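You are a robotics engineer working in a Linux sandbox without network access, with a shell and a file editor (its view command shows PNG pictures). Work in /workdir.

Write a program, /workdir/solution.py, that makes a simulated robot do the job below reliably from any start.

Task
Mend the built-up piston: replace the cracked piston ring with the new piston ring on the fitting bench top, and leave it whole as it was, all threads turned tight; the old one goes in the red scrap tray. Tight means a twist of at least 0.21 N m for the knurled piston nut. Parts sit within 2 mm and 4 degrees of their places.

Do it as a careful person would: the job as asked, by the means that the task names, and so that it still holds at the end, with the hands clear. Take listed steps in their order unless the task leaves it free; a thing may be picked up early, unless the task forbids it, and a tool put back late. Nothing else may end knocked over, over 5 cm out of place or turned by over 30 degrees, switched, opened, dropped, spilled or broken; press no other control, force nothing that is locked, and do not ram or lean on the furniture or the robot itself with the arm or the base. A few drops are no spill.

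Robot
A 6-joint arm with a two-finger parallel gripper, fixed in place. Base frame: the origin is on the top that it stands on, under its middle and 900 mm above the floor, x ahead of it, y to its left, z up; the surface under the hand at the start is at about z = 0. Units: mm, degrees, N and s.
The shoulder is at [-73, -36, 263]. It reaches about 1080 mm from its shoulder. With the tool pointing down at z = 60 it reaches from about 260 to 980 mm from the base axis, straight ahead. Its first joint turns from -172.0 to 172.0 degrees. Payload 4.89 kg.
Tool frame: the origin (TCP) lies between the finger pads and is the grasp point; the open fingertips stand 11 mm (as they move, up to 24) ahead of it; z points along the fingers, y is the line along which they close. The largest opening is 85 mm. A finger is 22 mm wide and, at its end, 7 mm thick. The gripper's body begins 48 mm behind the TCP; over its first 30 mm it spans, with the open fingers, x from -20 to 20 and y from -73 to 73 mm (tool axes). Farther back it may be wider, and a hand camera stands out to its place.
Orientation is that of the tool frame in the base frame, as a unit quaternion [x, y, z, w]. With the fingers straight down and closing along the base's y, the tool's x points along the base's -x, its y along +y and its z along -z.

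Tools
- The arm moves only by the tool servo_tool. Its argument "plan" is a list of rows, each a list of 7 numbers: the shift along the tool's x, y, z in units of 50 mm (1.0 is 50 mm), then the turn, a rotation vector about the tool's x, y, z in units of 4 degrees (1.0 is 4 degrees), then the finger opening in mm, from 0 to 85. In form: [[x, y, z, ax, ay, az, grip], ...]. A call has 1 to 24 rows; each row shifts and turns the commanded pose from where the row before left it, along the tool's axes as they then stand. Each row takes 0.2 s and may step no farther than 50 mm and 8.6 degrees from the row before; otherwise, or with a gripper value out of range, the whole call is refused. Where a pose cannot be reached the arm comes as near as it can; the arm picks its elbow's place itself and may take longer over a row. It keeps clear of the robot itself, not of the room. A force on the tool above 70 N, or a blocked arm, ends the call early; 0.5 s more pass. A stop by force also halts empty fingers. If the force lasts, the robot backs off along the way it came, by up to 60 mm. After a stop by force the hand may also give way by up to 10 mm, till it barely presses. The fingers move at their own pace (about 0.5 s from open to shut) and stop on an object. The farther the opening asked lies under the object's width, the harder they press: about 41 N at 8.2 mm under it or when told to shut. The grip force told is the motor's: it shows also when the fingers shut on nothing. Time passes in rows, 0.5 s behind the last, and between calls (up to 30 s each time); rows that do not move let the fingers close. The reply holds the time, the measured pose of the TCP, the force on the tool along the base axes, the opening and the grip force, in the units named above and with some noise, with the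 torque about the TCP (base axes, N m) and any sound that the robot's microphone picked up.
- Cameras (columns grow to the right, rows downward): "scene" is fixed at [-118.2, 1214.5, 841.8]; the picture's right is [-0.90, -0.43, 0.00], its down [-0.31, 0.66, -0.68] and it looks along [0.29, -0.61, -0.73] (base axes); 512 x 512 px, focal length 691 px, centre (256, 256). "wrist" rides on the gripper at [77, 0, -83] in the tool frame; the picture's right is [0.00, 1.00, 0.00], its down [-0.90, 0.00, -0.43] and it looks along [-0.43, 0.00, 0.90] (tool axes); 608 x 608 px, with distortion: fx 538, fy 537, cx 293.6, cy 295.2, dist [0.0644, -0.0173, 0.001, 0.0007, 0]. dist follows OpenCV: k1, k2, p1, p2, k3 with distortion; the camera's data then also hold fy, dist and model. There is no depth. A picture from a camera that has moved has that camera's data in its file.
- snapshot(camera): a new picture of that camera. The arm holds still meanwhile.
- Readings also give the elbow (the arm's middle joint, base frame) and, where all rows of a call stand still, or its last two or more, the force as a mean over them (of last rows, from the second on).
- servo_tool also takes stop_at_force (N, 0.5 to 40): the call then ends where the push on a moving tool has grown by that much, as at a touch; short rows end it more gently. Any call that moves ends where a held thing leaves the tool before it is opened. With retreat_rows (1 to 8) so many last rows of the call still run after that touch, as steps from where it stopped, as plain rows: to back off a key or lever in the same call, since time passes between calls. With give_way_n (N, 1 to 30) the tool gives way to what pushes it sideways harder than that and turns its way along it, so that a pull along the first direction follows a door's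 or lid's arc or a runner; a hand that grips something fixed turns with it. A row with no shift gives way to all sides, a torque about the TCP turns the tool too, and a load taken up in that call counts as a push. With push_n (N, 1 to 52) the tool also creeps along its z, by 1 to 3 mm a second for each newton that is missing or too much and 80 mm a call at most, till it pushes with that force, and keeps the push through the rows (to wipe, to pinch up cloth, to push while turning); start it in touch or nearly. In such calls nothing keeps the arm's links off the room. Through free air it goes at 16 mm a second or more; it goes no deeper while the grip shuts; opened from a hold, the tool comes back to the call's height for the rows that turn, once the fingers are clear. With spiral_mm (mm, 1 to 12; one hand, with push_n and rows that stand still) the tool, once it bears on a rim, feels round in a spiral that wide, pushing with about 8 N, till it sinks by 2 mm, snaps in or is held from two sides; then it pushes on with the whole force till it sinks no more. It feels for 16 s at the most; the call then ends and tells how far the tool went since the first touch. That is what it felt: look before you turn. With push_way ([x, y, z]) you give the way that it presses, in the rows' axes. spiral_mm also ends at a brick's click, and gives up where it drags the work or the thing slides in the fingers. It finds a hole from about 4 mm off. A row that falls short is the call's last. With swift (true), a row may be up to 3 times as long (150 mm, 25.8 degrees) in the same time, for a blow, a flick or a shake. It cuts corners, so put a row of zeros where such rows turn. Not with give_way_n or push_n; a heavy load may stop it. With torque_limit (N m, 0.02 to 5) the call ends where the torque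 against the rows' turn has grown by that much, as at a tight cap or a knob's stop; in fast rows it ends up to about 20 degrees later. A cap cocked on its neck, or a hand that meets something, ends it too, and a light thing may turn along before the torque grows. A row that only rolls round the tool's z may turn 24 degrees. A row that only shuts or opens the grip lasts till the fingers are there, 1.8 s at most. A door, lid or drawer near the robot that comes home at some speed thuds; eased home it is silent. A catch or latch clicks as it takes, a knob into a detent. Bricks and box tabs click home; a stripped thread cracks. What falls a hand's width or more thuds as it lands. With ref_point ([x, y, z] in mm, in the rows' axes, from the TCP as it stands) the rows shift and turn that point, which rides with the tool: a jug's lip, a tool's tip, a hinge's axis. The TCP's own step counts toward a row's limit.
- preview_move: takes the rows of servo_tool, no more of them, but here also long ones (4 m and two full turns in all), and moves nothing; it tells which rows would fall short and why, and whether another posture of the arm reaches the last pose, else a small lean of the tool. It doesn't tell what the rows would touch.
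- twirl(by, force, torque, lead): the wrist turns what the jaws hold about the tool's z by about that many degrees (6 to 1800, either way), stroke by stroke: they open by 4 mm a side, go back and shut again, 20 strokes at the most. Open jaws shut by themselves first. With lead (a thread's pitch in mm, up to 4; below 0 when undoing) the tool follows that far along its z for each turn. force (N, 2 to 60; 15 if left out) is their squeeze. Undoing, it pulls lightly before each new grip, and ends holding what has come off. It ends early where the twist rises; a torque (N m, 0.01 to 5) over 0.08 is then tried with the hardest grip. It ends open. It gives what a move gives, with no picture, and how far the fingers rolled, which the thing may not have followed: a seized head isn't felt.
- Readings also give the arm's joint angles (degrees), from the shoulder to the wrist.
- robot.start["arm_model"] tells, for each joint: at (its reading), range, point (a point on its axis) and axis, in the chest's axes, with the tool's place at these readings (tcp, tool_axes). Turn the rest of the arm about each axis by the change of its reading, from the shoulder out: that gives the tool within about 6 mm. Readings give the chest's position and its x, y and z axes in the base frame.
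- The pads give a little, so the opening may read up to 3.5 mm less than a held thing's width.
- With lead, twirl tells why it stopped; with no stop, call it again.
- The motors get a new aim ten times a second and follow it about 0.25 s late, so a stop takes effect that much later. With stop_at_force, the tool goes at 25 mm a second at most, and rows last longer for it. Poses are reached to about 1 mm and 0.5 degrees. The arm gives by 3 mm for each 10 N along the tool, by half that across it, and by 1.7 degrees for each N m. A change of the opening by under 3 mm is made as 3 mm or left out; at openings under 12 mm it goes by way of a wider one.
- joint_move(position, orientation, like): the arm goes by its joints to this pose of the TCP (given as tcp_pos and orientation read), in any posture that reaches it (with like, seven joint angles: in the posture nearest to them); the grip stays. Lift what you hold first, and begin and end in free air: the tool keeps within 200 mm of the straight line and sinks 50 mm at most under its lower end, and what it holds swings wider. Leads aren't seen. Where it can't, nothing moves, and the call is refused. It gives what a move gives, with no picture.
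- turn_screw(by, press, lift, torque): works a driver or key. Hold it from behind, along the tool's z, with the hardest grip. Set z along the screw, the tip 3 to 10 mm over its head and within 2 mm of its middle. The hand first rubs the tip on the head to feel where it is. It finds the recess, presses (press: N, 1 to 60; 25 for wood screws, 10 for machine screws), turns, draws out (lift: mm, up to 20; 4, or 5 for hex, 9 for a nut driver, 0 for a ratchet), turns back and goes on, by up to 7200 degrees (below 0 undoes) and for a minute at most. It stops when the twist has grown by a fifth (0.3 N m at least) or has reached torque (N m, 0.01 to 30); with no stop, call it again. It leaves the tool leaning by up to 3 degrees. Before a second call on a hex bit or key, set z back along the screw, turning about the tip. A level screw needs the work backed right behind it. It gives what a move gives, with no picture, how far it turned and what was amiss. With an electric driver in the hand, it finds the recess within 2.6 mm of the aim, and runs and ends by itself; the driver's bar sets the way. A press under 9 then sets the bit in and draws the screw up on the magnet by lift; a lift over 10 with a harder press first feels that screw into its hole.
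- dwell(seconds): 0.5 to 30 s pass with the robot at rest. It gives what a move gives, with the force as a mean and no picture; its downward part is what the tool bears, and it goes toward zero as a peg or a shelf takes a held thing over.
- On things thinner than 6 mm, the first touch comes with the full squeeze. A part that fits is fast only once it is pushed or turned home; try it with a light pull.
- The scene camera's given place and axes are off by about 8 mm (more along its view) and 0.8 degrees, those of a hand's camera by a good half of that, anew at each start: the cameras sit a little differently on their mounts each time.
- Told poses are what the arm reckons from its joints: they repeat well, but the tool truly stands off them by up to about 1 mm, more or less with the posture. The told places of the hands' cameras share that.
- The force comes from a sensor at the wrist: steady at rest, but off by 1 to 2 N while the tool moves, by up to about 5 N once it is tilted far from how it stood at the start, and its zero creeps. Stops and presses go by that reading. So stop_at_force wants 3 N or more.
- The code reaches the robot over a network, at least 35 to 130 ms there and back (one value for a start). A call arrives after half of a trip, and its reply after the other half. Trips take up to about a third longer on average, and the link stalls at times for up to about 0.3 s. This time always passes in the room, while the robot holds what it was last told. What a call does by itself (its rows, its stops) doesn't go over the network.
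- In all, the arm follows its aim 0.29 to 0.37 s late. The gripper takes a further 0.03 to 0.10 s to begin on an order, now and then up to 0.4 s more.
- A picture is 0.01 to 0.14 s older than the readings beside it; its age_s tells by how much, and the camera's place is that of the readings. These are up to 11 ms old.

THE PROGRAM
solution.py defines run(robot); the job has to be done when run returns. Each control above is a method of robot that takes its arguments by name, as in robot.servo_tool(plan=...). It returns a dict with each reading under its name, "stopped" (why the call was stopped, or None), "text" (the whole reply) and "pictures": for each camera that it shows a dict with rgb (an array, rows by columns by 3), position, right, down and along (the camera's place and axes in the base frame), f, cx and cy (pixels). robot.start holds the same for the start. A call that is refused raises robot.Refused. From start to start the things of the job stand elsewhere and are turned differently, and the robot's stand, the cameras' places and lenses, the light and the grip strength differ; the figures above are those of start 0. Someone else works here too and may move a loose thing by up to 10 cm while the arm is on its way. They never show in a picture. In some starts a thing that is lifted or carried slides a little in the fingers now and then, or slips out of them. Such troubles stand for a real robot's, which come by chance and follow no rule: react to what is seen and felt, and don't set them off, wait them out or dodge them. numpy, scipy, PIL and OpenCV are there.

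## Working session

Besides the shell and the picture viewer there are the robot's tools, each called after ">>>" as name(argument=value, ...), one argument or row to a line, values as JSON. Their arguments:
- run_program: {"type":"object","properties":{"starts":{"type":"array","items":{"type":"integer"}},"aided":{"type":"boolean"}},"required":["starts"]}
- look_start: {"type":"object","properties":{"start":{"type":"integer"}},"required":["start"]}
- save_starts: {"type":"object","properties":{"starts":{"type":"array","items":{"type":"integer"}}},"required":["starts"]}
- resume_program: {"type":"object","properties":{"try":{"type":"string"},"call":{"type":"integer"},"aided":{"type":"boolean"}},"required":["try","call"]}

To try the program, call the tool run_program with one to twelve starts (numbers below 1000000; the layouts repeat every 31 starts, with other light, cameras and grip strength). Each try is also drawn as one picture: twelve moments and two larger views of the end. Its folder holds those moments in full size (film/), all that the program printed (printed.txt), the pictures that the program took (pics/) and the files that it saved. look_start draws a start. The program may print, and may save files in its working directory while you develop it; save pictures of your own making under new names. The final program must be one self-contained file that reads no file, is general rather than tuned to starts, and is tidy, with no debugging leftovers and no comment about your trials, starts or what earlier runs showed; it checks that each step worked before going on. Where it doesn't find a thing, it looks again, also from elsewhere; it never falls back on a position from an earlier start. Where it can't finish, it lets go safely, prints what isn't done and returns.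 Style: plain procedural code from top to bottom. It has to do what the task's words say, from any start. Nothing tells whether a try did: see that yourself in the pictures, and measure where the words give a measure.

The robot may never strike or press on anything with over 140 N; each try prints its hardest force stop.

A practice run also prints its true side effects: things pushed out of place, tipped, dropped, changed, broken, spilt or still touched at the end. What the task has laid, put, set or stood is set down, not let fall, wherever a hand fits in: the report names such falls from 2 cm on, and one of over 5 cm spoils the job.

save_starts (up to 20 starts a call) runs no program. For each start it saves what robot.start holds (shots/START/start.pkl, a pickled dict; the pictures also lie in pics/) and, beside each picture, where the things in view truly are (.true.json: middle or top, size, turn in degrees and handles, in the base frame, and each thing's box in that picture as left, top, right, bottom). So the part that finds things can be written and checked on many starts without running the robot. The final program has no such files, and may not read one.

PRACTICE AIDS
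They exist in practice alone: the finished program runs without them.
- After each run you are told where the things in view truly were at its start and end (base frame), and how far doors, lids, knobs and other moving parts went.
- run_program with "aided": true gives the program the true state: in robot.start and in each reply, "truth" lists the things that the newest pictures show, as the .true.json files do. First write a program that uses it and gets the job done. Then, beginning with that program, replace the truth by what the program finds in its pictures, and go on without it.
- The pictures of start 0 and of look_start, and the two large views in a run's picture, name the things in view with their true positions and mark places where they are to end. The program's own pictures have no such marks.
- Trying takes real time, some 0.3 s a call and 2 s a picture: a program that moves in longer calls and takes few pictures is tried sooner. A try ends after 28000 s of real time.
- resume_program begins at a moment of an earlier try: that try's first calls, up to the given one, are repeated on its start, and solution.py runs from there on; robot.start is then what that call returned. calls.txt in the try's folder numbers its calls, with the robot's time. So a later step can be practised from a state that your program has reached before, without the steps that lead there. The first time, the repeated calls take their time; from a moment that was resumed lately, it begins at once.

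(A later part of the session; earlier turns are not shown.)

View /workdir/v/a.png

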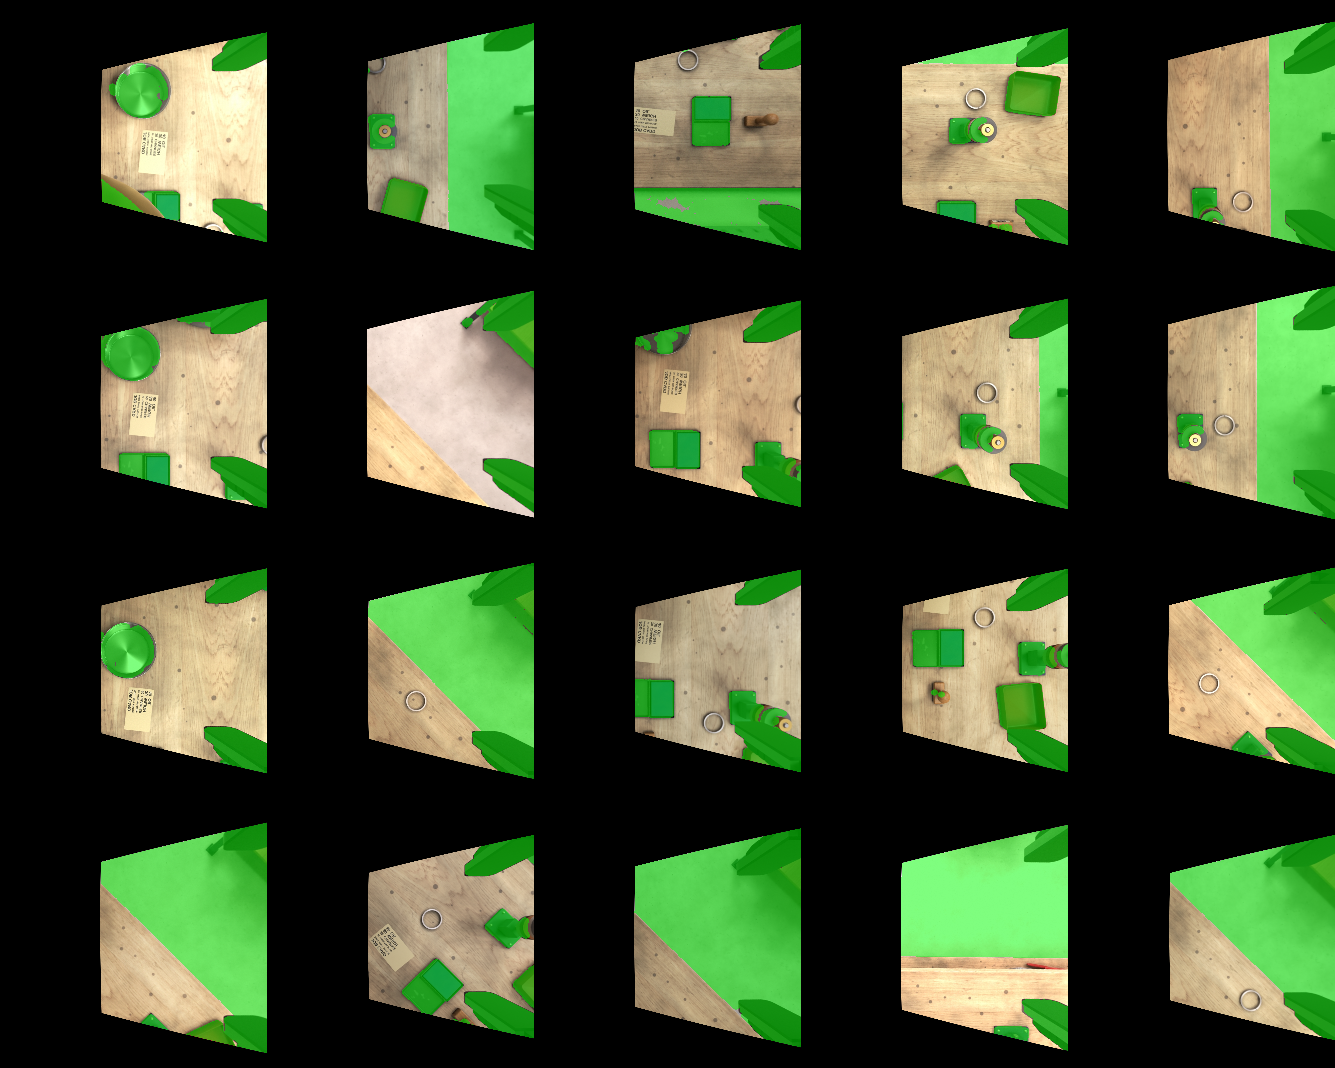

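```bash
cd /workdir && ls && wc -l src/*.py && cat src/a_vision.py
```

```text
cal0.npy
head.py
m1.py
m2.py
mont.py
pics
pk.py
runs
shots
solution.py
src
start0
t1.py
t2.py
v
319 src/a_vision.py
"""Replace the cracked ring of a built-up piston and build the piston up again.

Lengths are in mm, angles in degrees, and places in the robot's base frame.
The place of a part is the middle of its underside.
"""
import cv2
import numpy as np
from scipy.optimize import least_squares
from scipy.spatial.transform import Rotation

UP = np.array([0.0, 0.0, 1.0])

# Edges are circles (radius, height); "face" is a circle on the part's top face.
STEEL_RING = dict(width=60.5, height=7, edges=[(30.2, 7), (26.3, 7)], face=(28.2, 7), colour="grey")
PARTS = {
    "nut": dict(width=27.5, height=13, edges=[(13.5, 13), (5.9, 13)], face=(9.7, 13), colour="brass"),
    "follower": dict(width=60, height=10, edges=[(29.7, 8), (14.9, 10), (5.65, 10)], face=(22, 8), colour="grey"),
    "spacer": dict(width=59, height=10, edges=[(29.4, 10), (26.5, 10)], face=(28, 10), colour="bronze"),
    "sound ring": STEEL_RING,
    "new ring": STEEL_RING,
    "cracked ring": dict(STEEL_RING, colour="brown"),
}
WHOLE_PISTON = dict(edges=[(29.7, 102), (13.5, 117)], face=(22, 102), colour="grey")
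HUB_TOP, STUD_TOP, THREAD_START, NUT_SEAT, PITCH = 94.0, 119.0, 113.2, 104.0, 1.5
TRAY_HALF, TRAY_RIM, TRAY_FLOOR = np.array([65.0, 55.0]), 26.0, 4.0

state = {}


# ---------------------------------------------------------------- pictures

def unit(vector):
    return vector / np.maximum(np.linalg.norm(vector, axis=-1, keepdims=True), 1e-9)


def at(xy, z):
    return np.array([xy[0], xy[1], z], float)


def heading(angle):
    return np.stack([np.cos(np.radians(angle)), np.sin(np.radians(angle))], -1)


def soft(value, edge, width):
    return 0.5 + 0.5 * np.tanh((value - edge) / width)


def make_view(picture, on_hand):
    """A picture with its camera's data, and colour channels in which edges are sought."""
    rgb = np.asarray(picture["rgb"], np.float32)
    mix = np.array([[0.33, 0.34, 0.33], [1.0, -1.0, 0.0], [0.0, 1.0, -1.0]], np.float32)
    return dict(picture, rgb=rgb, on_hand=on_hand, channels=cv2.GaussianBlur(rgb @ mix.T, (0, 0), 0.8),
                clear=np.ones(rgb.shape[:2], np.float32))


def camera_of(view):
    """Place and axes of a view's camera, with the error of the hand camera's mount taken out."""
    place = np.array(view["position"], float)
    axes = np.array([view["right"], view["down"], view["along"]], float).T
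    if not view["on_hand"]:
        return place, axes
    mount = state["mount"]
    return place + axes @ mount[:3], axes @ Rotation.from_rotvec(mount[3:], degrees=True).as_matrix()


def project(view, points):
    place, axes = camera_of(view)
    local = (points - place) @ axes
    depth = np.maximum(local[..., 2], 1.0)
    x, y = np.clip(local[..., 0] / depth, -1.5, 1.5), np.clip(local[..., 1] / depth, -1.5, 1.5)
    k1, k2, p1, p2, k3 = view.get("dist", [0] * 5)
    rr = x * x + y * y
    radial = 1 + rr * (k1 + rr * (k2 + rr * k3))
    u = x * radial + 2 * p1 * x * y + p2 * (rr + 2 * x * x)
    v = y * radial + p1 * (rr + 2 * y * y) + 2 * p2 * x * y
    return np.stack([view["f"] * u + view["cx"], view.get("fy", view["f"]) * v + view["cy"]], -1)


def sample(image, pixels):
    """The image's values at any array of pixel places; zero outside it."""
    flat = pixels.reshape(-1, 2).astype(np.float32)
    padded = np.concatenate([flat, np.zeros((-len(flat) % 1024, 2), np.float32)]).reshape(-1, 1024, 2)
    values = cv2.remap(image, padded, None, cv2.INTER_LINEAR)
    return values.reshape(-1, *image.shape[2:])[:len(flat)].reshape(pixels.shape[:-1] + image.shape[2:])


def level_grid(centre, z, reach, step):
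    offsets = np.arange(-round(reach / step), round(reach / step) + 1) * step
    x, y = np.meshgrid(centre[0] + offsets, centre[1] + offsets)
    return np.stack([x, y, np.full_like(x, z)], -1)


def circle(place, normal, radius, height, count):
    """Points round a part's axis, and the outward direction at each; place and normal may be arrays."""
    place, normal = np.asarray(place, float)[..., None, :], np.asarray(normal, float)[..., None, :]
    second = unit(np.cross(normal, [1.0, 0.0, 0.01]))
    turn = heading(np.arange(count) * 360.0 / count)
    outward = turn[:, :1] * np.cross(second, normal) + turn[:, 1:] * second
    return place + height * normal + radius * outward, outward


def blank_out(view, points, margin):
    """Mark the outline of these points as hiding what lies behind."""
    hull = cv2.convexHull(project(view, points).reshape(-1, 2).round().astype(np.int32))
    cv2.fillConvexPoly(view["clear"], hull, 0)
    cv2.polylines(view["clear"], [hull], True, 0, 2 * margin + 1)


def colour_match(rgb, colour):
    """How well colours fit a name, from 0 to 1."""
    total = rgb.sum(-1) + 15
    redness, yellowness = (rgb[..., 0] - rgb[..., 1]) / total, (rgb[..., 1] - rgb[..., 2]) / total
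    if colour == "grey":
        return soft(-np.hypot(redness - 0.01, yellowness - 0.005), -0.06, 0.02)
    if colour == "blue":
        return soft(-(redness + yellowness), 0.04, 0.04)
    if colour == "red":
        return soft(redness - 1.5 * np.maximum(yellowness, 0), 0.07, 0.03) * soft(total, 60, 20)
    if colour == "bronze":
        return soft(redness, 0.085, 0.03) * soft(yellowness, 0.06, 0.03)
    if colour == "brown":
        return soft(redness, 0.04, 0.03) * soft(-total, -330, 60)
    return np.maximum(soft(yellowness, 0.1, 0.04), soft(total, 680, 30))


# ---------------------------------------------------------------- finding things

def piston_guesses(view):
    """Places on the bench where a view from the side shows the piston on its blue stand, best first."""
    place, _ = camera_of(view)
    grid = level_grid((0, 0), 0, 950, 3.0)
    pixels = project(view, grid + 82 * UP)
    bronze = sample(colour_match(view["rgb"], "bronze"), pixels)
    feet = grid[(bronze > 0.3) & (np.linalg.norm(grid, axis=-1) > 300)]
    if not len(feet):
        return []
    bearing = np.degrees(np.arctan2(place[1] - feet[:, 1], place[0] - feet[:, 0]))[:, None]
    score = np.ones(len(feet))
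    for colour, radius, z, spread in (("bronze", 29.5, 82, 55), ("grey", 30, 99, 55), ("grey", 23, 102, 110),
                                      ("brass", 12, 112, 50), ("blue", 22, 22, 40), ("blue", 36, 8, 70)):
        flat = feet[:, None, :2] + radius * heading(bearing + np.linspace(-spread, spread, 7))
        points = np.concatenate([flat, np.full(flat.shape[:2] + (1,), z)], -1)
        score *= 0.03 + sample(colour_match(view["rgb"], colour), project(view, points)).mean(1)
    guesses = []
    while len(guesses) < 3 and score.max() > 0.01:
        best = feet[score.argmax(), :2]
        guesses.append(best)
        score[np.linalg.norm(feet[:, :2] - best, axis=1) < 100] = 0
    return guesses


def visible(view, points, pixels):
    """Whether points are in the picture, and hidden neither by the hand nor by the piston."""
    clear = sample(view["clear"], pixels) > 0.99
    eye, _ = camera_of(view)
    for radius, top in view.get("columns", []):
        start = points[..., :2] - state["axis"]
        run = (eye[:2] - points[..., :2]) * (np.maximum(top - points[..., 2:], 0) / (eye[2] - points[..., 2:]))
        share = np.clip(-(start * run).sum(-1) / ((run * run).sum(-1) + 1e-9), 0, 1)
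        clear &= (np.linalg.norm(start + share[..., None] * run, axis=-1) > radius) | (points[..., 2] > top)
    return clear


def edge_evidence(view, shape, places, normals, width=1.0, least_seen=0.75):
    """For each pose, the share of the shape's outline along which the picture shows an edge."""
    shown, seen = 0, 0
    for radius, height in shape["edges"]:
        points, outward = circle(places, normals, radius, height, 36)
        pixels = project(view, points)
        across = width * unit(project(view, points + 0.5 * outward) - pixels)
        along = across[..., ::-1] * [1, -1]
        rise, drift = (((sample(view["channels"], pixels + way) - sample(view["channels"], pixels - way)) ** 2).sum(-1)
                       for way in (across, along))
        clear = visible(view, points, pixels)
        shown = shown + np.sqrt(radius) * (clear * rise / (rise + 14.0 ** 2 * width + 3 * drift)).mean(-1)
        seen = seen + np.sqrt(radius) * clear.mean(-1)
    return shown / np.maximum(seen, least_seen * sum(np.sqrt(radius) for radius, _ in shape["edges"]))


def edge_points(view, shape, place, normal, reach):
    """The strongest edge within `reach` pixels of each point of the shape's outline."""
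    steps = np.arange(-reach, reach + 0.01, 0.2)
    found = []
    for radius, height in shape["edges"]:
        points, outward = circle(place, normal, radius, height, 72)
        pixels = project(view, points)
        along = unit(project(view, points + 0.5 * np.cross(normal, outward)) - pixels)
        across = np.stack([along[:, 1], -along[:, 0]], -1)
        line = pixels[:, None] + steps[:, None] * across[:, None]
        change = sample(view["channels"], line + 0.7 * across[:, None]) - sample(view["channels"], line - 0.7 * across[:, None])
        strength = np.linalg.norm(change, axis=-1)
        peak = (strength * np.exp(-0.25 * (steps / reach) ** 2)).argmax(1)
        weights = np.maximum(strength - 0.8 * strength[np.arange(72), peak, None], 0) * (abs(steps - steps[peak, None]) < 1.1)
        shift = (weights * steps).sum(1) / (weights.sum(1) + 1e-9)
        usable = (abs(steps[peak]) < reach - 0.1) & visible(view, points, pixels)
        trust = usable * np.minimum(strength.max(1) / 15.0, 1.0)
        found.append((pixels + shift[:, None] * across, across * trust[:, None]))
    return found


def edge_misfit(view, shape, place, normal, found):
    return np.concatenate([((project(view, circle(place, normal, radius, height, 72)[0]) - pixels) * across).sum(1)
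                           for (radius, height), (pixels, across) in zip(shape["edges"], found)])


def fit_pose(views, shape, place, normal, leeway, reaches=(3.0, 2.0, 1.6)):
    """Fit the shape's outline to the views; leeway is how far x, y, z and the lean may be expected to be off."""
    scale = np.array([*leeway[:3], np.radians(leeway[3]), np.radians(leeway[3])])
    sideways = circle(np.zeros(3), normal, 1, 0, 4)[1][:2]

    def pose(change):
        return place + change[:3] * scale[:3], unit(normal + (change[3:] * scale[3:]) @ sideways)

    change = np.zeros(5)
    for reach in reaches:
        found = [edge_points(view, shape, *pose(change), reach) for view in views]
        change = least_squares(lambda c: np.concatenate([robust(edge_misfit(view, shape, *pose(c), edges))
                                                         for view, edges in zip(views, found)] + [c]), change).x
    return pose(change)


def robust(misfit):
    return np.sign(misfit) * 0.6 * np.sqrt(np.log1p((misfit / 0.6) ** 2))


def face_match(view, shape, places, normals):
    """For each pose, how well the top face has the shape's colour."""
    points, _ = circle(places, normals, *shape["face"], 24)
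    pixels = project(view, points)
    clear = visible(view, points, pixels)
    return (clear * colour_match(sample(view["rgb"], pixels), shape["colour"])).sum(-1) / np.maximum(clear.sum(-1), 8)


def likeness(views, shape, places, normals, width=1.0, least_seen=0.75):
    return np.mean([edge_evidence(view, shape, places, normals, width, least_seen)
                    * (0.5 + 0.5 * face_match(view, shape, places, normals)) for view in views], 0)


def search_pose(views, shape, place, normal, spans, floor=-np.inf, least_seen=0.75):
    """The likeliest pose near a guess, as (likeness, place, normal).

    The rows of spans are the shifts, and the leans, by which the guess may be off.
    """
    random = np.random.default_rng(0)
    spans = np.array(spans, float)
    tries = random.uniform(-1, 1, (2500, len(spans))) * random.uniform(0.2, 1.2, (2500, 1))
    for width, scatter in ((2.5, 0.15), (2.0, 0.08), (1.5, 0.04), (1.0, 0.02), (1.0, 0.0)):
        places, normals = place + tries @ spans[:, :3], unit(normal + tries @ spans[:, 3:])
        places[:, 2] = np.maximum(places[:, 2], floor + shape["edges"][0][0] * np.hypot(normals[:, 0], normals[:, 1]))
        order = np.argsort(-likeness(views, shape, places, normals, width, least_seen))
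        best = tries[order[:40]]
        tries = np.concatenate([best, np.repeat(best, 20, 0) + random.normal(0, scatter, (800, len(spans)))])
    place, normal = fit_pose(views, shape, places[order[0]], normals[order[0]], (2, 2, 2, 4), (2.0, 1.6))
    return float(likeness(views, shape, place, normal, 1.0, least_seen)), place, normal


def find_level(view, shape, centre, z, reach):
    """Things of this shape that lie level at height z near the centre, as (evidence, place), best first."""
    eye, _ = camera_of(view)
    top = shape["edges"][0][1]
    step = max(np.linalg.norm(at(centre, z + top) - eye) / view["f"], 0.45)
    grid = level_grid(centre, z + top, reach + 34, step)
    votes = np.zeros(grid.shape[:2], np.float32)
    for radius, height in shape["edges"]:
        pixels = project(view, grid + (height - top) * UP)
        image, clear = sample(view["channels"], pixels), cv2.erode(sample(view["clear"], pixels), np.ones((5, 5))) > 0.99
        dx, dy = cv2.Sobel(image, -1, 1, 0) / 4, cv2.Sobel(image, -1, 0, 1) / 4
        xx, xy, yy = (dx * dx).sum(-1) * clear, (dx * dy).sum(-1) * clear, (dy * dy).sum(-1) * clear
        for c, s in heading(np.arange(20) * 9.0).astype(np.float32):
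            radial = np.maximum(c * c * xx + 2 * c * s * xy + s * s * yy, 0)
            vote = np.sqrt(radius) * radial / (radial + 14.0 ** 2 + 3 * np.maximum(xx + yy - radial, 0))
            shift = round(s * radius / step), round(c * radius / step)
            votes += np.roll(vote, shift, (0, 1)) + np.roll(vote, (-shift[0], -shift[1]), (0, 1))
    votes[np.linalg.norm(grid[..., :2] - centre[:2], axis=-1) > reach] = 0
    things = []
    for _ in range(7):
        if votes.max() <= 0:
            break
        peak = grid.reshape(-1, 3)[votes.argmax()]
        votes[np.linalg.norm(grid - peak, axis=-1) < 9] = 0
        place, _ = fit_pose([view], shape, at(peak, z), UP, (3, 3, 0.01, 0.01), (2.0, 1.6))
        things.append((float(likeness([view], shape, place, UP)), place))
    return sorted(things, key=lambda thing: -thing[0])


def find_tray(view, centre, reach):
    """The red tray near the centre, as (middle, direction of its long side), or None."""
    step = 2.0
    grid = level_grid(centre, 0.75 * TRAY_RIM, reach + 100, step)
    pixels = project(view, grid)
    clear = sample(view["clear"], pixels) > 0.99
    red = (clear * (2 * sample(colour_match(view["rgb"], "red"), pixels) - 1)).astype(np.float32)
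    offsets = level_grid((0, 0), 0, 100, step)[..., :2]
    best = (0.0, None, None)
    for angle in np.arange(0, 180, 3.0):
        beyond = (np.abs(offsets @ heading(np.array([angle, angle + 90])).T) - TRAY_HALF).max(-1)
        pattern = np.where(beyond < 0, 1.0, -1.0 * (beyond < 14)).astype(np.float32)
        fit = cv2.matchTemplate(red, pattern / np.abs(pattern).sum(), cv2.TM_CCORR)
        row, column = np.unravel_index(fit.argmax(), fit.shape)
        if fit.max() > best[0]:
            best = (fit.max(), grid[row + len(offsets) // 2, column + len(offsets) // 2, :2], angle)
    return best


def bench_cover(view, grid):
    """Which points of a grid on the bench the view shows, and which of them show bare wood."""
    pixels = project(view, grid)
    rgb = sample(cv2.GaussianBlur(view["rgb"], (0, 0), 1.5), pixels)
    seen = visible(view, grid, pixels)
    total = rgb.sum(-1) + 15
    yellowness = (rgb[..., 1] - rgb[..., 2]) / total
    likely = seen & (yellowness > 0.02)
    if not likely.any():
        return seen, likely
    wood = ((yellowness > 0.4 * np.median(yellowness[likely])) & (total > 0.45 * np.median(total[likely]))
            & (rgb[..., 0] - rgb[..., 1] < 0.13 * total))
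    size = round(18 / np.linalg.norm(grid[0, 1] - grid[0, 0])) | 1
    other = cv2.morphologyEx((~wood | ~seen).astype(np.uint8), cv2.MORPH_OPEN, cv2.getStructuringElement(cv2.MORPH_ELLIPSE, (size, size)))
    return seen, seen & (other == 0)
```

```bash
cd /workdir && cat head.py && cat solution.py | tail -120 && cat t2.py && cat m2.py
```

```text
import numpy as np, cv2, pickle
from scipy.spatial.transform import Rotation as Rot
S={}
def down(yaw):
    a=np.radians(yaw); c,s=np.cos(a),np.sin(a)
    return np.array([[-c,-s,0],[-s,c,0],[0,0,-1.]])
def pose(r): return np.array(r['tcp_pos'],float), Rot.from_quat(r['orientation']).as_matrix()
def show(tag,r):
    print(tag,'t',r['t'],'p',r['tcp_pos'],'q',r['orientation'],'F',r['contact_force'],'T',r['wrist_torque'],'w',r['gripper_width'],r['gripper_force'],'j7',r['joint angles'][-1],'stop',r['stopped'],'pics',list(r.get('pictures',{})))
def rows_to(p0,R0,p1,R1,grip,step=40,turn=8):
    rv=Rot.from_matrix(R0.T@R1).as_rotvec()
    n=max(1,int(np.ceil(max(np.linalg.norm(p1-p0)/step,np.degrees(np.linalg.norm(rv))/turn))))
    out=[];R=R0
    for i in range(n):
        out.append(list(R.T@(p1-p0)/n/50)+list(np.degrees(rv)/n/4)+[grip])
        R=R@Rot.from_rotvec(rv/n).as_matrix()
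    return [[float(x) for x in r] for r in out]
def go(robot,p,yaw,grip,step=40,tag='go',**kw):
    p0,R0=pose(S['r'])
    R1=down(yaw) if np.isscalar(yaw) else yaw
    rows=rows_to(p0,R0,np.array(p,float),R1,grip,step)
    for i in range(0,len(rows),24):
        S['r']=robot.servo_tool(plan=rows[i:i+24],**kw)
    show(tag+str(np.round(p,1)),S['r'])
    return S['r']
def snap(robot,name,cam='wrist'):
    r=robot.snapshot(camera=cam)
    pickle.dump(r,open(name+'.pkl','wb'))
    return r
def truth(r):
    for t in r.get('truth',[]):
        if any(k in t['name'] for k in('piston','spacer')): print('    ',{k:v for k,v in t.items() if k!='box'})
def tip(w):
    y=37-(85-w)/2
    return 11+np.sqrt(57.5**2-y*y)-44
def hold(robot,grip,n=3,**kw):
    S['r']=robot.servo_tool(plan=[[0,0,0,0,0,0,grip]]*n,**kw); show('hold',S['r']); return S['r']
def go2(robot,p,yaw,grip,step=40,tag='g2',**kw):
    p0,R0=S['cmd']
    R1=down(yaw) if np.isscalar(yaw) else yaw
    p=np.array(p,float)
    rows=rows_to(p0,R0,p+S['off'],R1,grip,step)
    for i in range(0,len(rows),24):
        S['r']=r=robot.servo_tool(plan=rows[i:i+24],**kw)
    S['cmd']=(p+S['off'],R1)
    q,R=pose(r)
    if r['stopped'] or np.linalg.norm(q-p)>2.5: sync()
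    else:
        S['cmd']=(S['cmd'][0]+.3*(q-S['cmd'][0]),Rot.from_rotvec(.3*Rot.from_matrix(R@R1.T).as_rotvec()).as_matrix()@R1)
    print(tag,p.round(1),'t',r['t'],'err',(q-p).round(1),np.degrees(Rot.from_matrix(R@R1.T).as_rotvec()).round(1),'F',r['contact_force'],'T',r['wrist_torque'],'w',r['gripper_width'],r['gripper_force'],(r['stopped'] or '')[:50])
    return r
def fine(robot,p,yaw,grip,**kw):
    for i in range(5):
        r=go2(robot,p,yaw,grip,tag='  fine',**kw)
        e=np.array(r['tcp_pos'])-p
        if np.hypot(*e[:2])<.2: break
        S['off']=S['off']-0.7*e
def sync():
    S['cmd']=pose(S['r']); S['off']=np.zeros(3)
def tr(r,name):
    for t in r.get('truth',[]):
        if name in t['name']: print('    >',t['name'],t.get('centre'),t.get('yaw'),t.get('tilt'),t.get('foot_top_z'))
from scipy.optimize import least_squares
from scipy.ndimage import map_coordinates
def frame(p,cal):
    R=np.array([p['right'],p['down'],p['along']]).T
    return np.array(p['position'])+R@cal[:3], R@Rot.from_rotvec(np.radians(cal[3:6])).as_matrix()
def proj(p,cal,P):
    C,R=frame(p,cal); q=(P-C)@R; x,y=q[...,0]/q[...,2],q[...,1]/q[...,2]
    k1,k2,p1,p2,k3=p['dist']; r2=x*x+y*y; g=1+r2*(k1+r2*(k2+r2*k3))
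    return np.stack([p['f']*(x*g+2*p1*x*y+p2*(r2+2*x*x))+p['cx'],p['fy']*(y*g+p1*(r2+2*y*y)+2*p2*x*y)+p['cy']],-1)
cal=np.array([-0.95,-1.94,1.89,0.33,0.04,-0.05])
def fitc(p,c,z,r,w=1.2,arc=(0,360)):
    c=np.array(c,float); g=cv2.GaussianBlur(p['rgb'].astype(np.float32),(0,0),.7)
    C,_=frame(p,cal); a0=np.arctan2(c[1]-C[1],c[0]-C[0])
    a=a0+np.radians(np.arange(*arc,3.)); u=np.c_[np.cos(a),np.sin(a)]
    for it in range(3):
        d=np.arange(-w,w,.05); P=c+u[:,None]*(r+d)[None,:,None]
        uv=proj(p,cal,np.dstack([P,np.full(P.shape[:2],z)]))
        v=np.stack([map_coordinates(g[...,k],[uv[...,1],uv[...,0]],order=3) for k in range(3)],-1)
        e=np.linalg.norm(np.gradient(v,axis=1),axis=2); k=e.argmax(1); Q=P[np.arange(len(a)),k]
        s=least_squares(lambda x:np.linalg.norm(Q-x[:2],axis=1)-x[2],[*c,r],loss='cauchy',f_scale=.1); c=s.x[:2]; r=s.x[2]
    return s.x.round(2),np.median(abs(s.fun)).round(3)
import numpy as np, cv2, pickle
from scipy.spatial.transform import Rotation as Rot
S={}
def down(yaw):
    a=np.radians(yaw); c,s=np.cos(a),np.sin(a)
    return np.array([[-c,-s,0],[-s,c,0],[0,0,-1.]])
def pose(r): return np.array(r['tcp_pos'],float), Rot.from_quat(r['orientation']).as_matrix()
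def show(tag,r):
    print(tag,'t',r['t'],'p',r['tcp_pos'],'q',r['orientation'],'F',r['contact_force'],'T',r['wrist_torque'],'w',r['gripper_width'],r['gripper_force'],'j7',r['joint angles'][-1],'stop',r['stopped'],'pics',list(r.get('pictures',{})))
def rows_to(p0,R0,p1,R1,grip,step=40,turn=8):
    rv=Rot.from_matrix(R0.T@R1).as_rotvec()
    n=max(1,int(np.ceil(max(np.linalg.norm(p1-p0)/step,np.degrees(np.linalg.norm(rv))/turn))))
    out=[];R=R0
    for i in range(n):
        out.append(list(R.T@(p1-p0)/n/50)+list(np.degrees(rv)/n/4)+[grip])
        R=R@Rot.from_rotvec(rv/n).as_matrix()
    return [[float(x) for x in r] for r in out]
def go(robot,p,yaw,grip,step=40,tag='go',**kw):
    p0,R0=pose(S['r'])
    R1=down(yaw) if np.isscalar(yaw) else yaw
    rows=rows_to(p0,R0,np.array(p,float),R1,grip,step)
    for i in range(0,len(rows),24):
        S['r']=robot.servo_tool(plan=rows[i:i+24],**kw)
    show(tag+str(np.round(p,1)),S['r'])
    return S['r']
def snap(robot,name,cam='wrist'):
    r=robot.snapshot(camera=cam)
    pickle.dump(r,open(name+'.pkl','wb'))
    return r
def truth(r):
    for t in r.get('truth',[]):
        if any(k in t['name'] for k in('piston','spacer')): print('    ',{k:v for k,v in t.items() if k!='box'})
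def tip(w):
    y=37-(85-w)/2
    return 11+np.sqrt(57.5**2-y*y)-44
def hold(robot,grip,n=3,**kw):
    S['r']=robot.servo_tool(plan=[[0,0,0,0,0,0,grip]]*n,**kw); show('hold',S['r']); return S['r']
def go2(robot,p,yaw,grip,step=40,tag='g2',**kw):
    p0,R0=S['cmd']
    R1=down(yaw) if np.isscalar(yaw) else yaw
    p=np.array(p,float)
    rows=rows_to(p0,R0,p+S['off'],R1,grip,step)
    for i in range(0,len(rows),24):
        S['r']=r=robot.servo_tool(plan=rows[i:i+24],**kw)
    S['cmd']=(p+S['off'],R1)
    q,R=pose(r)
    if r['stopped'] or np.linalg.norm(q-p)>2.5: sync()
    else:
        S['cmd']=(S['cmd'][0]+.3*(q-S['cmd'][0]),Rot.from_rotvec(.3*Rot.from_matrix(R@R1.T).as_rotvec()).as_matrix()@R1)
    print(tag,p.round(1),'t',r['t'],'err',(q-p).round(1),np.degrees(Rot.from_matrix(R@R1.T).as_rotvec()).round(1),'F',r['contact_force'],'T',r['wrist_torque'],'w',r['gripper_width'],r['gripper_force'],(r['stopped'] or '')[:50])
    return r
def fine(robot,p,yaw,grip,**kw):
    for i in range(5):
        r=go2(robot,p,yaw,grip,tag='  fine',**kw)
        e=np.array(r['tcp_pos'])-p
        if np.hypot(*e[:2])<.2: break
        S['off']=S['off']-0.7*e
def sync():
    S['cmd']=pose(S['r']); S['off']=np.zeros(3)
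def tr(r,name):
    for t in r.get('truth',[]):
        if name in t['name']: print('    >',t['name'],t.get('centre'),t.get('yaw'),t.get('tilt'),t.get('foot_top_z'))
from scipy.optimize import least_squares
from scipy.ndimage import map_coordinates
def frame(p,cal):
    R=np.array([p['right'],p['down'],p['along']]).T
    return np.array(p['position'])+R@cal[:3], R@Rot.from_rotvec(np.radians(cal[3:6])).as_matrix()
def proj(p,cal,P):
    C,R=frame(p,cal); q=(P-C)@R; x,y=q[...,0]/q[...,2],q[...,1]/q[...,2]
    k1,k2,p1,p2,k3=p['dist']; r2=x*x+y*y; g=1+r2*(k1+r2*(k2+r2*k3))
    return np.stack([p['f']*(x*g+2*p1*x*y+p2*(r2+2*x*x))+p['cx'],p['fy']*(y*g+p1*(r2+2*y*y)+2*p2*x*y)+p['cy']],-1)
cal=np.array([-0.95,-1.94,1.89,0.33,0.04,-0.05])
def fitc(p,c,z,r,w=1.2,arc=(0,360)):
    c=np.array(c,float); g=cv2.GaussianBlur(p['rgb'].astype(np.float32),(0,0),.7)
    C,_=frame(p,cal); a0=np.arctan2(c[1]-C[1],c[0]-C[0])
    a=a0+np.radians(np.arange(*arc,3.)); u=np.c_[np.cos(a),np.sin(a)]
    for it in range(3):
        d=np.arange(-w,w,.05); P=c+u[:,None]*(r+d)[None,:,None]
        uv=proj(p,cal,np.dstack([P,np.full(P.shape[:2],z)]))
        v=np.stack([map_coordinates(g[...,k],[uv[...,1],uv[...,0]],order=3) for k in range(3)],-1)
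        e=np.linalg.norm(np.gradient(v,axis=1),axis=2); k=e.argmax(1); Q=P[np.arange(len(a)),k]
        s=least_squares(lambda x:np.linalg.norm(Q-x[:2],axis=1)-x[2],[*c,r],loss='cauchy',f_scale=.1); c=s.x[:2]; r=s.x[2]
    return s.x.round(2),np.median(abs(s.fun)).round(3)
def brief(r): print('  '.join(l for l in r['text'].split('\n') if not l.startswith(('chest','elbow','joint','orien','stops','gripper_f'))),'j7',r['joint angles'][-1])
def run(robot):
    r=robot.servo_tool(plan=[[0,0,-.04,0,0,0,40]]*1); brief(r)
    r=robot.servo_tool(plan=[[0,0,0,0,0,0,0]]*4); brief(r)
    for k in range(10):
        r=robot.servo_tool(plan=[[0,0,0,0,0,-.5,0]]*(1 if k<5 else 4)); brief(r); tr(snap(robot,'n'),'nut')
    for k in range(24):
        r=robot.servo_tool(plan=[[0,0,0,0,0,.5,0]]*2); brief(r); tr(snap(robot,'n'),'nut')
import pickle,json,time
exec(open('src/a_vision.py').read())
state['mount']=np.zeros(6)
np.set_printoptions(precision=2,suppress=True,linewidth=200)
ims=[]
for s in range(20):
    d=pickle.load(open(f'shots/{s}/start.pkl','rb'))
    T=json.load(open(f'shots/{s}/pics/000_scene.true.json'))['things']
    nut=np.array([t for t in T if 'nut' in t['name']][0]['centre'][:2])
    tr=[t for t in T if t['name']=='scrap tray']
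    t=time.time();f=find_tray(make_view(d['pictures']['scene'],False),nut,360)
    print(s,round(f[0],2),f[1],f[2],tr and (tr[0]['top'],tr[0]['yaw']),round(time.time()-t,2))
    v=make_view(d['pictures']['wrist'],True)
    if s in(3,13,16,1): print('   wrist',find_tray(v,tr[0]['top'],100))
    g=level_grid(d['tcp_pos'],0,400,3.); seen,w=bench_cover(v,g)
    im=sample(v['rgb'],project(v,g)); im[seen&~w]=im[seen&~w]*.5+[0,127,0]; ims.append(im[...,::-1].astype(np.uint8))
    ring=np.array([t for t in T if t['name']=='piston ring' and t['centre'][2]<9][0]['centre'])
    for nm,sh,c in(('ring',STEEL_RING,ring),('pist',WHOLE_PISTON,at(nut,102))):
        u=project(v,c)
        if u.min()>30 and u.max()<580:
            t=time.time();r=find_level(v,sh,c[:2],0,130)
            print('    ',nm,u.round(),[(round(e,2),int(np.hypot(*(p-c)[:2]))) for e,p in r[:7]],round(time.time()-t,2))
cv2.imwrite('v/a.png',np.vstack([np.hstack(ims[i:i+5]) for i in range(0,20,5)]))
state['mount']=np.load('cal0.npy')
for d,n,part,tcp in[('004_start0','s0','follower',(144.4,669.7,179.9-21.3)),('004_start0','s1','sound ring',(143.9,669.9,180.1-20.7)),('004_start0','s2','spacer',(143.8,669.4,179.4-21.1)),('004_start0','f','nut',(143.3,670.4,190.9-28.8)),('005_start0','y0','new ring',(35.8,707.3,139.9)),('005_start0','zz0','new ring',(144.5,670.2,96.8))]:
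    v=make_view(pickle.load(open(f'runs/{d}/{n}.pkl','rb'))['pictures']['wrist'],True); x=at(-heading(68),0); t=time.time()
    e,p,nn=search_pose([v],PARTS[part],np.array(tcp),UP,[[*(6*x),0,0,0],[0,0,6,0,0,0],[0,0,0,*(.4*x)],[*(1.5*np.cross(UP,x)),0,0,0]])
    print(n,round(e,2),p-tcp,np.degrees(nn[:2]),round(time.time()-t,2))
from m1 import *
pics=[load('003_start0',n) for n in('a300','b0','b1','b2','c')]+[load('004_start0',n) for n in('all',)]
cal=featcal(pics,(144,670)); np.save('cal0.npy',cal)
def fitc(p,c,z,r,w=1.2,arc=(0,360)):
    c=np.array(c,float); g=cv2.GaussianBlur(p['rgb'].astype(np.float32),(0,0),.7)
    C,_=frame(p,cal); a0=np.arctan2(c[1]-C[1],c[0]-C[0])
    a=a0+np.radians(np.arange(*arc,3.)); u=np.c_[np.cos(a),np.sin(a)]
    for it in range(3):
        d=np.arange(-w,w,.05); P=c+u[:,None]*(r+d)[None,:,None]
        uv=proj(p,cal,np.dstack([P,np.full(P.shape[:2],z)]))
        v=np.stack([map_coordinates(g[...,k],[uv[...,1],uv[...,0]],order=3) for k in range(3)],-1)
        e=np.linalg.norm(np.gradient(v,axis=1),axis=2); k=e.argmax(1); Q=P[np.arange(len(a)),k]
        s=least_squares(lambda x:np.linalg.norm(Q-x[:2],axis=1)-x[2],[*c,r],loss='cauchy',f_scale=.1); c=s.x[:2]; r=s.x[2]
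    return s.x.round(2),np.median(abs(s.fun)).round(3)
for n in('a300','b0','b1','b2','c'):
    p=load('003_start0',n); print(n,'foll',fitc(p,(144,670),104,29.7,arc=(-110,110)),'nut',fitc(p,(144,670),117,13.5),'hole',fitc(p,(144,670),117,5.8,.8))
for n in('p1','p2','p3','p4'):
    p=load('004_start0',n); print(n,'hub',fitc(p,(144,670),94,24,.8),'stud',fitc(p,(144,670),118.5,4,.8))
p=load('004_start0','p1'); print('ring',fitc(p,(144,670),94,30.2,.8),fitc(p,(144,670),94,26.2,.8))
p=load('004_start0','f'); print('boss',fitc(p,(144,670),104,15,.8))
p=load('004_start0','u0'); print('foll',fitc(p,(60,560),10,29.7,2,arc=(-110,110)),fitc(p,(60,560),10,15,2),fitc(p,(60,560),10,5.8,1.5))
p=load('004_start0','u1'); print('ring',fitc(p,(150,410),7,30.2,1.5),fitc(p,(150,410),7,26,1.5))
p=load('004_start0','u2'); print('spacer',fitc(p,(50,460),10,29.2,1.5),fitc(p,(50,460),10,26,1.5))
p=load('004_start0','h'); print('nut',fitc(p,(151,500),13,13.5,1.5),fitc(p,(151,500),13,5.8,1.5))
```

View /workdir/start0/pics/000_scene.png

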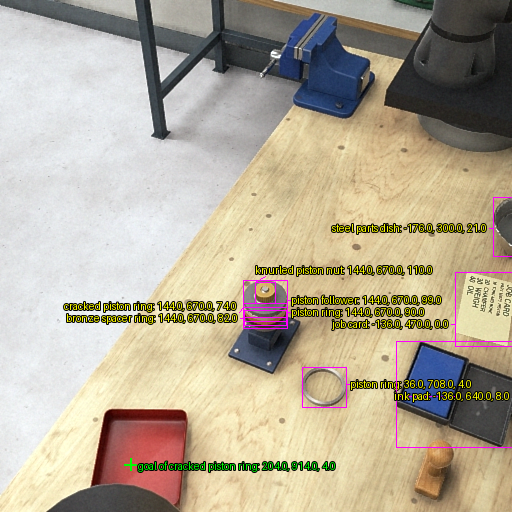

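View /workdir/start0/pics/000_wrist.png

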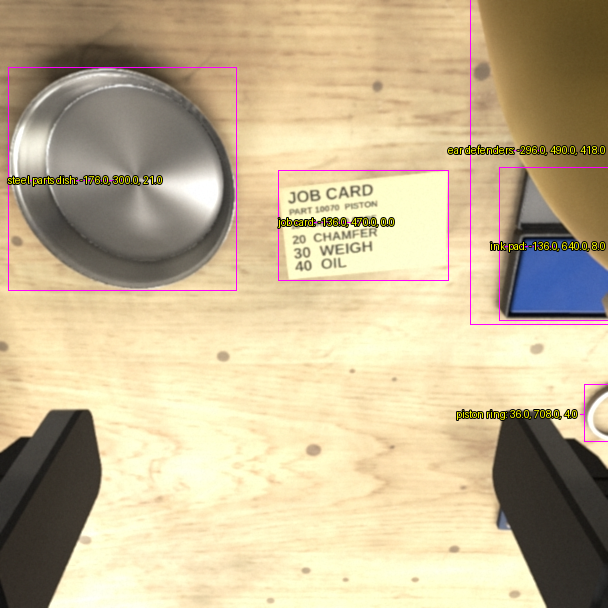

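```bash
cd /workdir && ls runs/003_start0 runs/004_start0 runs/005_start0 && cat pk.py mont.py && python3 pk.py 004_start0 4 p1 p2 p3 p4 s0 s1 s2 f u0 u1 u2 h
```

```text
runs/003_start0:
a300.pkl
b0.pkl
b1.pkl
b2.pkl
c.pkl
calls.txt
d.pkl
e.pkl
f.pkl
film
film.png
pics
printed.txt
solution.py

runs/004_start0:
all.pkl
calls.txt
e.pkl
e2.pkl
f.pkl
film
film.png
g.pkl
h.pkl
p0.pkl
p1.pkl
p2.pkl
p3.pkl
p4.pkl
pics
printed.txt
q0.pkl
q1.pkl
q2.pkl
r0.pkl
r1.pkl
r2.pkl
s0.pkl
s1.pkl
s2.pkl
sc.pkl
solution.py
t0.pkl
t1.pkl
t2.pkl
u0.pkl
u1.pkl
u2.pkl

runs/005_start0:
calls.txt
film
film.png
in0.pkl
in1.pkl
in2.pkl
in3.pkl
in4.pkl
n1.pkl
pics
printed.txt
s3.pkl
solution.py
tray.pkl
tray2.pkl
w0.pkl
w1.pkl
w2.pkl
w3.pkl
w4.pkl
x0.pkl
x1.pkl
x2.pkl
x3.pkl
x4.pkl
y0.pkl
y1.pkl
y2.pkl
y3.pkl
y4.pkl
z0.pkl
z1.pkl
z2.pkl
z3.pkl
z4.pkl
zz0.pkl
zz1.pkl
zz2.pkl
zz3.pkl
zz4.pkl
import sys,pickle,cv2,numpy as np
d=sys.argv[1]; cols=int(sys.argv[2]); ims=[]
for n in sys.argv[3:]:
    r=pickle.load(open(f'runs/{d}/{n}.pkl','rb')); p=list(r['pictures'].values())[0]
    im=cv2.resize(p['rgb'][...,::-1].copy(),(608,608)); cv2.putText(im,n,(3,16),0,0.6,(0,255,0),2); ims.append(im)
while len(ims)%cols: ims.append(ims[0]*0)
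cv2.imwrite('v/a.png',np.vstack([np.hstack(ims[i:i+cols]) for i in range(0,len(ims),cols)]))
import sys,cv2,numpy as np
def mont(files,out,cols,size=None,label=True):
    ims=[]
    for f in files:
        im=cv2.imread(f)
        if size: im=cv2.resize(im,(size,int(size*im.shape[0]/im.shape[1])),interpolation=cv2.INTER_AREA)
        if label: cv2.putText(im,f[-28:],(3,14),0,0.45,(0,255,0),1)
        ims.append(im)
    h=max(i.shape[0] for i in ims);w=max(i.shape[1] for i in ims)
    rows=(len(ims)+cols-1)//cols
    M=np.zeros((rows*h,cols*w,3),np.uint8)
    for k,i in enumerate(ims):
        M[k//cols*h:k//cols*h+i.shape[0],k%cols*w:k%cols*w+i.shape[1]]=i
    cv2.imwrite(out,M)
if __name__=='__main__':
    mont(sys.argv[4:],sys.argv[1],int(sys.argv[2]),int(sys.argv[3]) or None)
```

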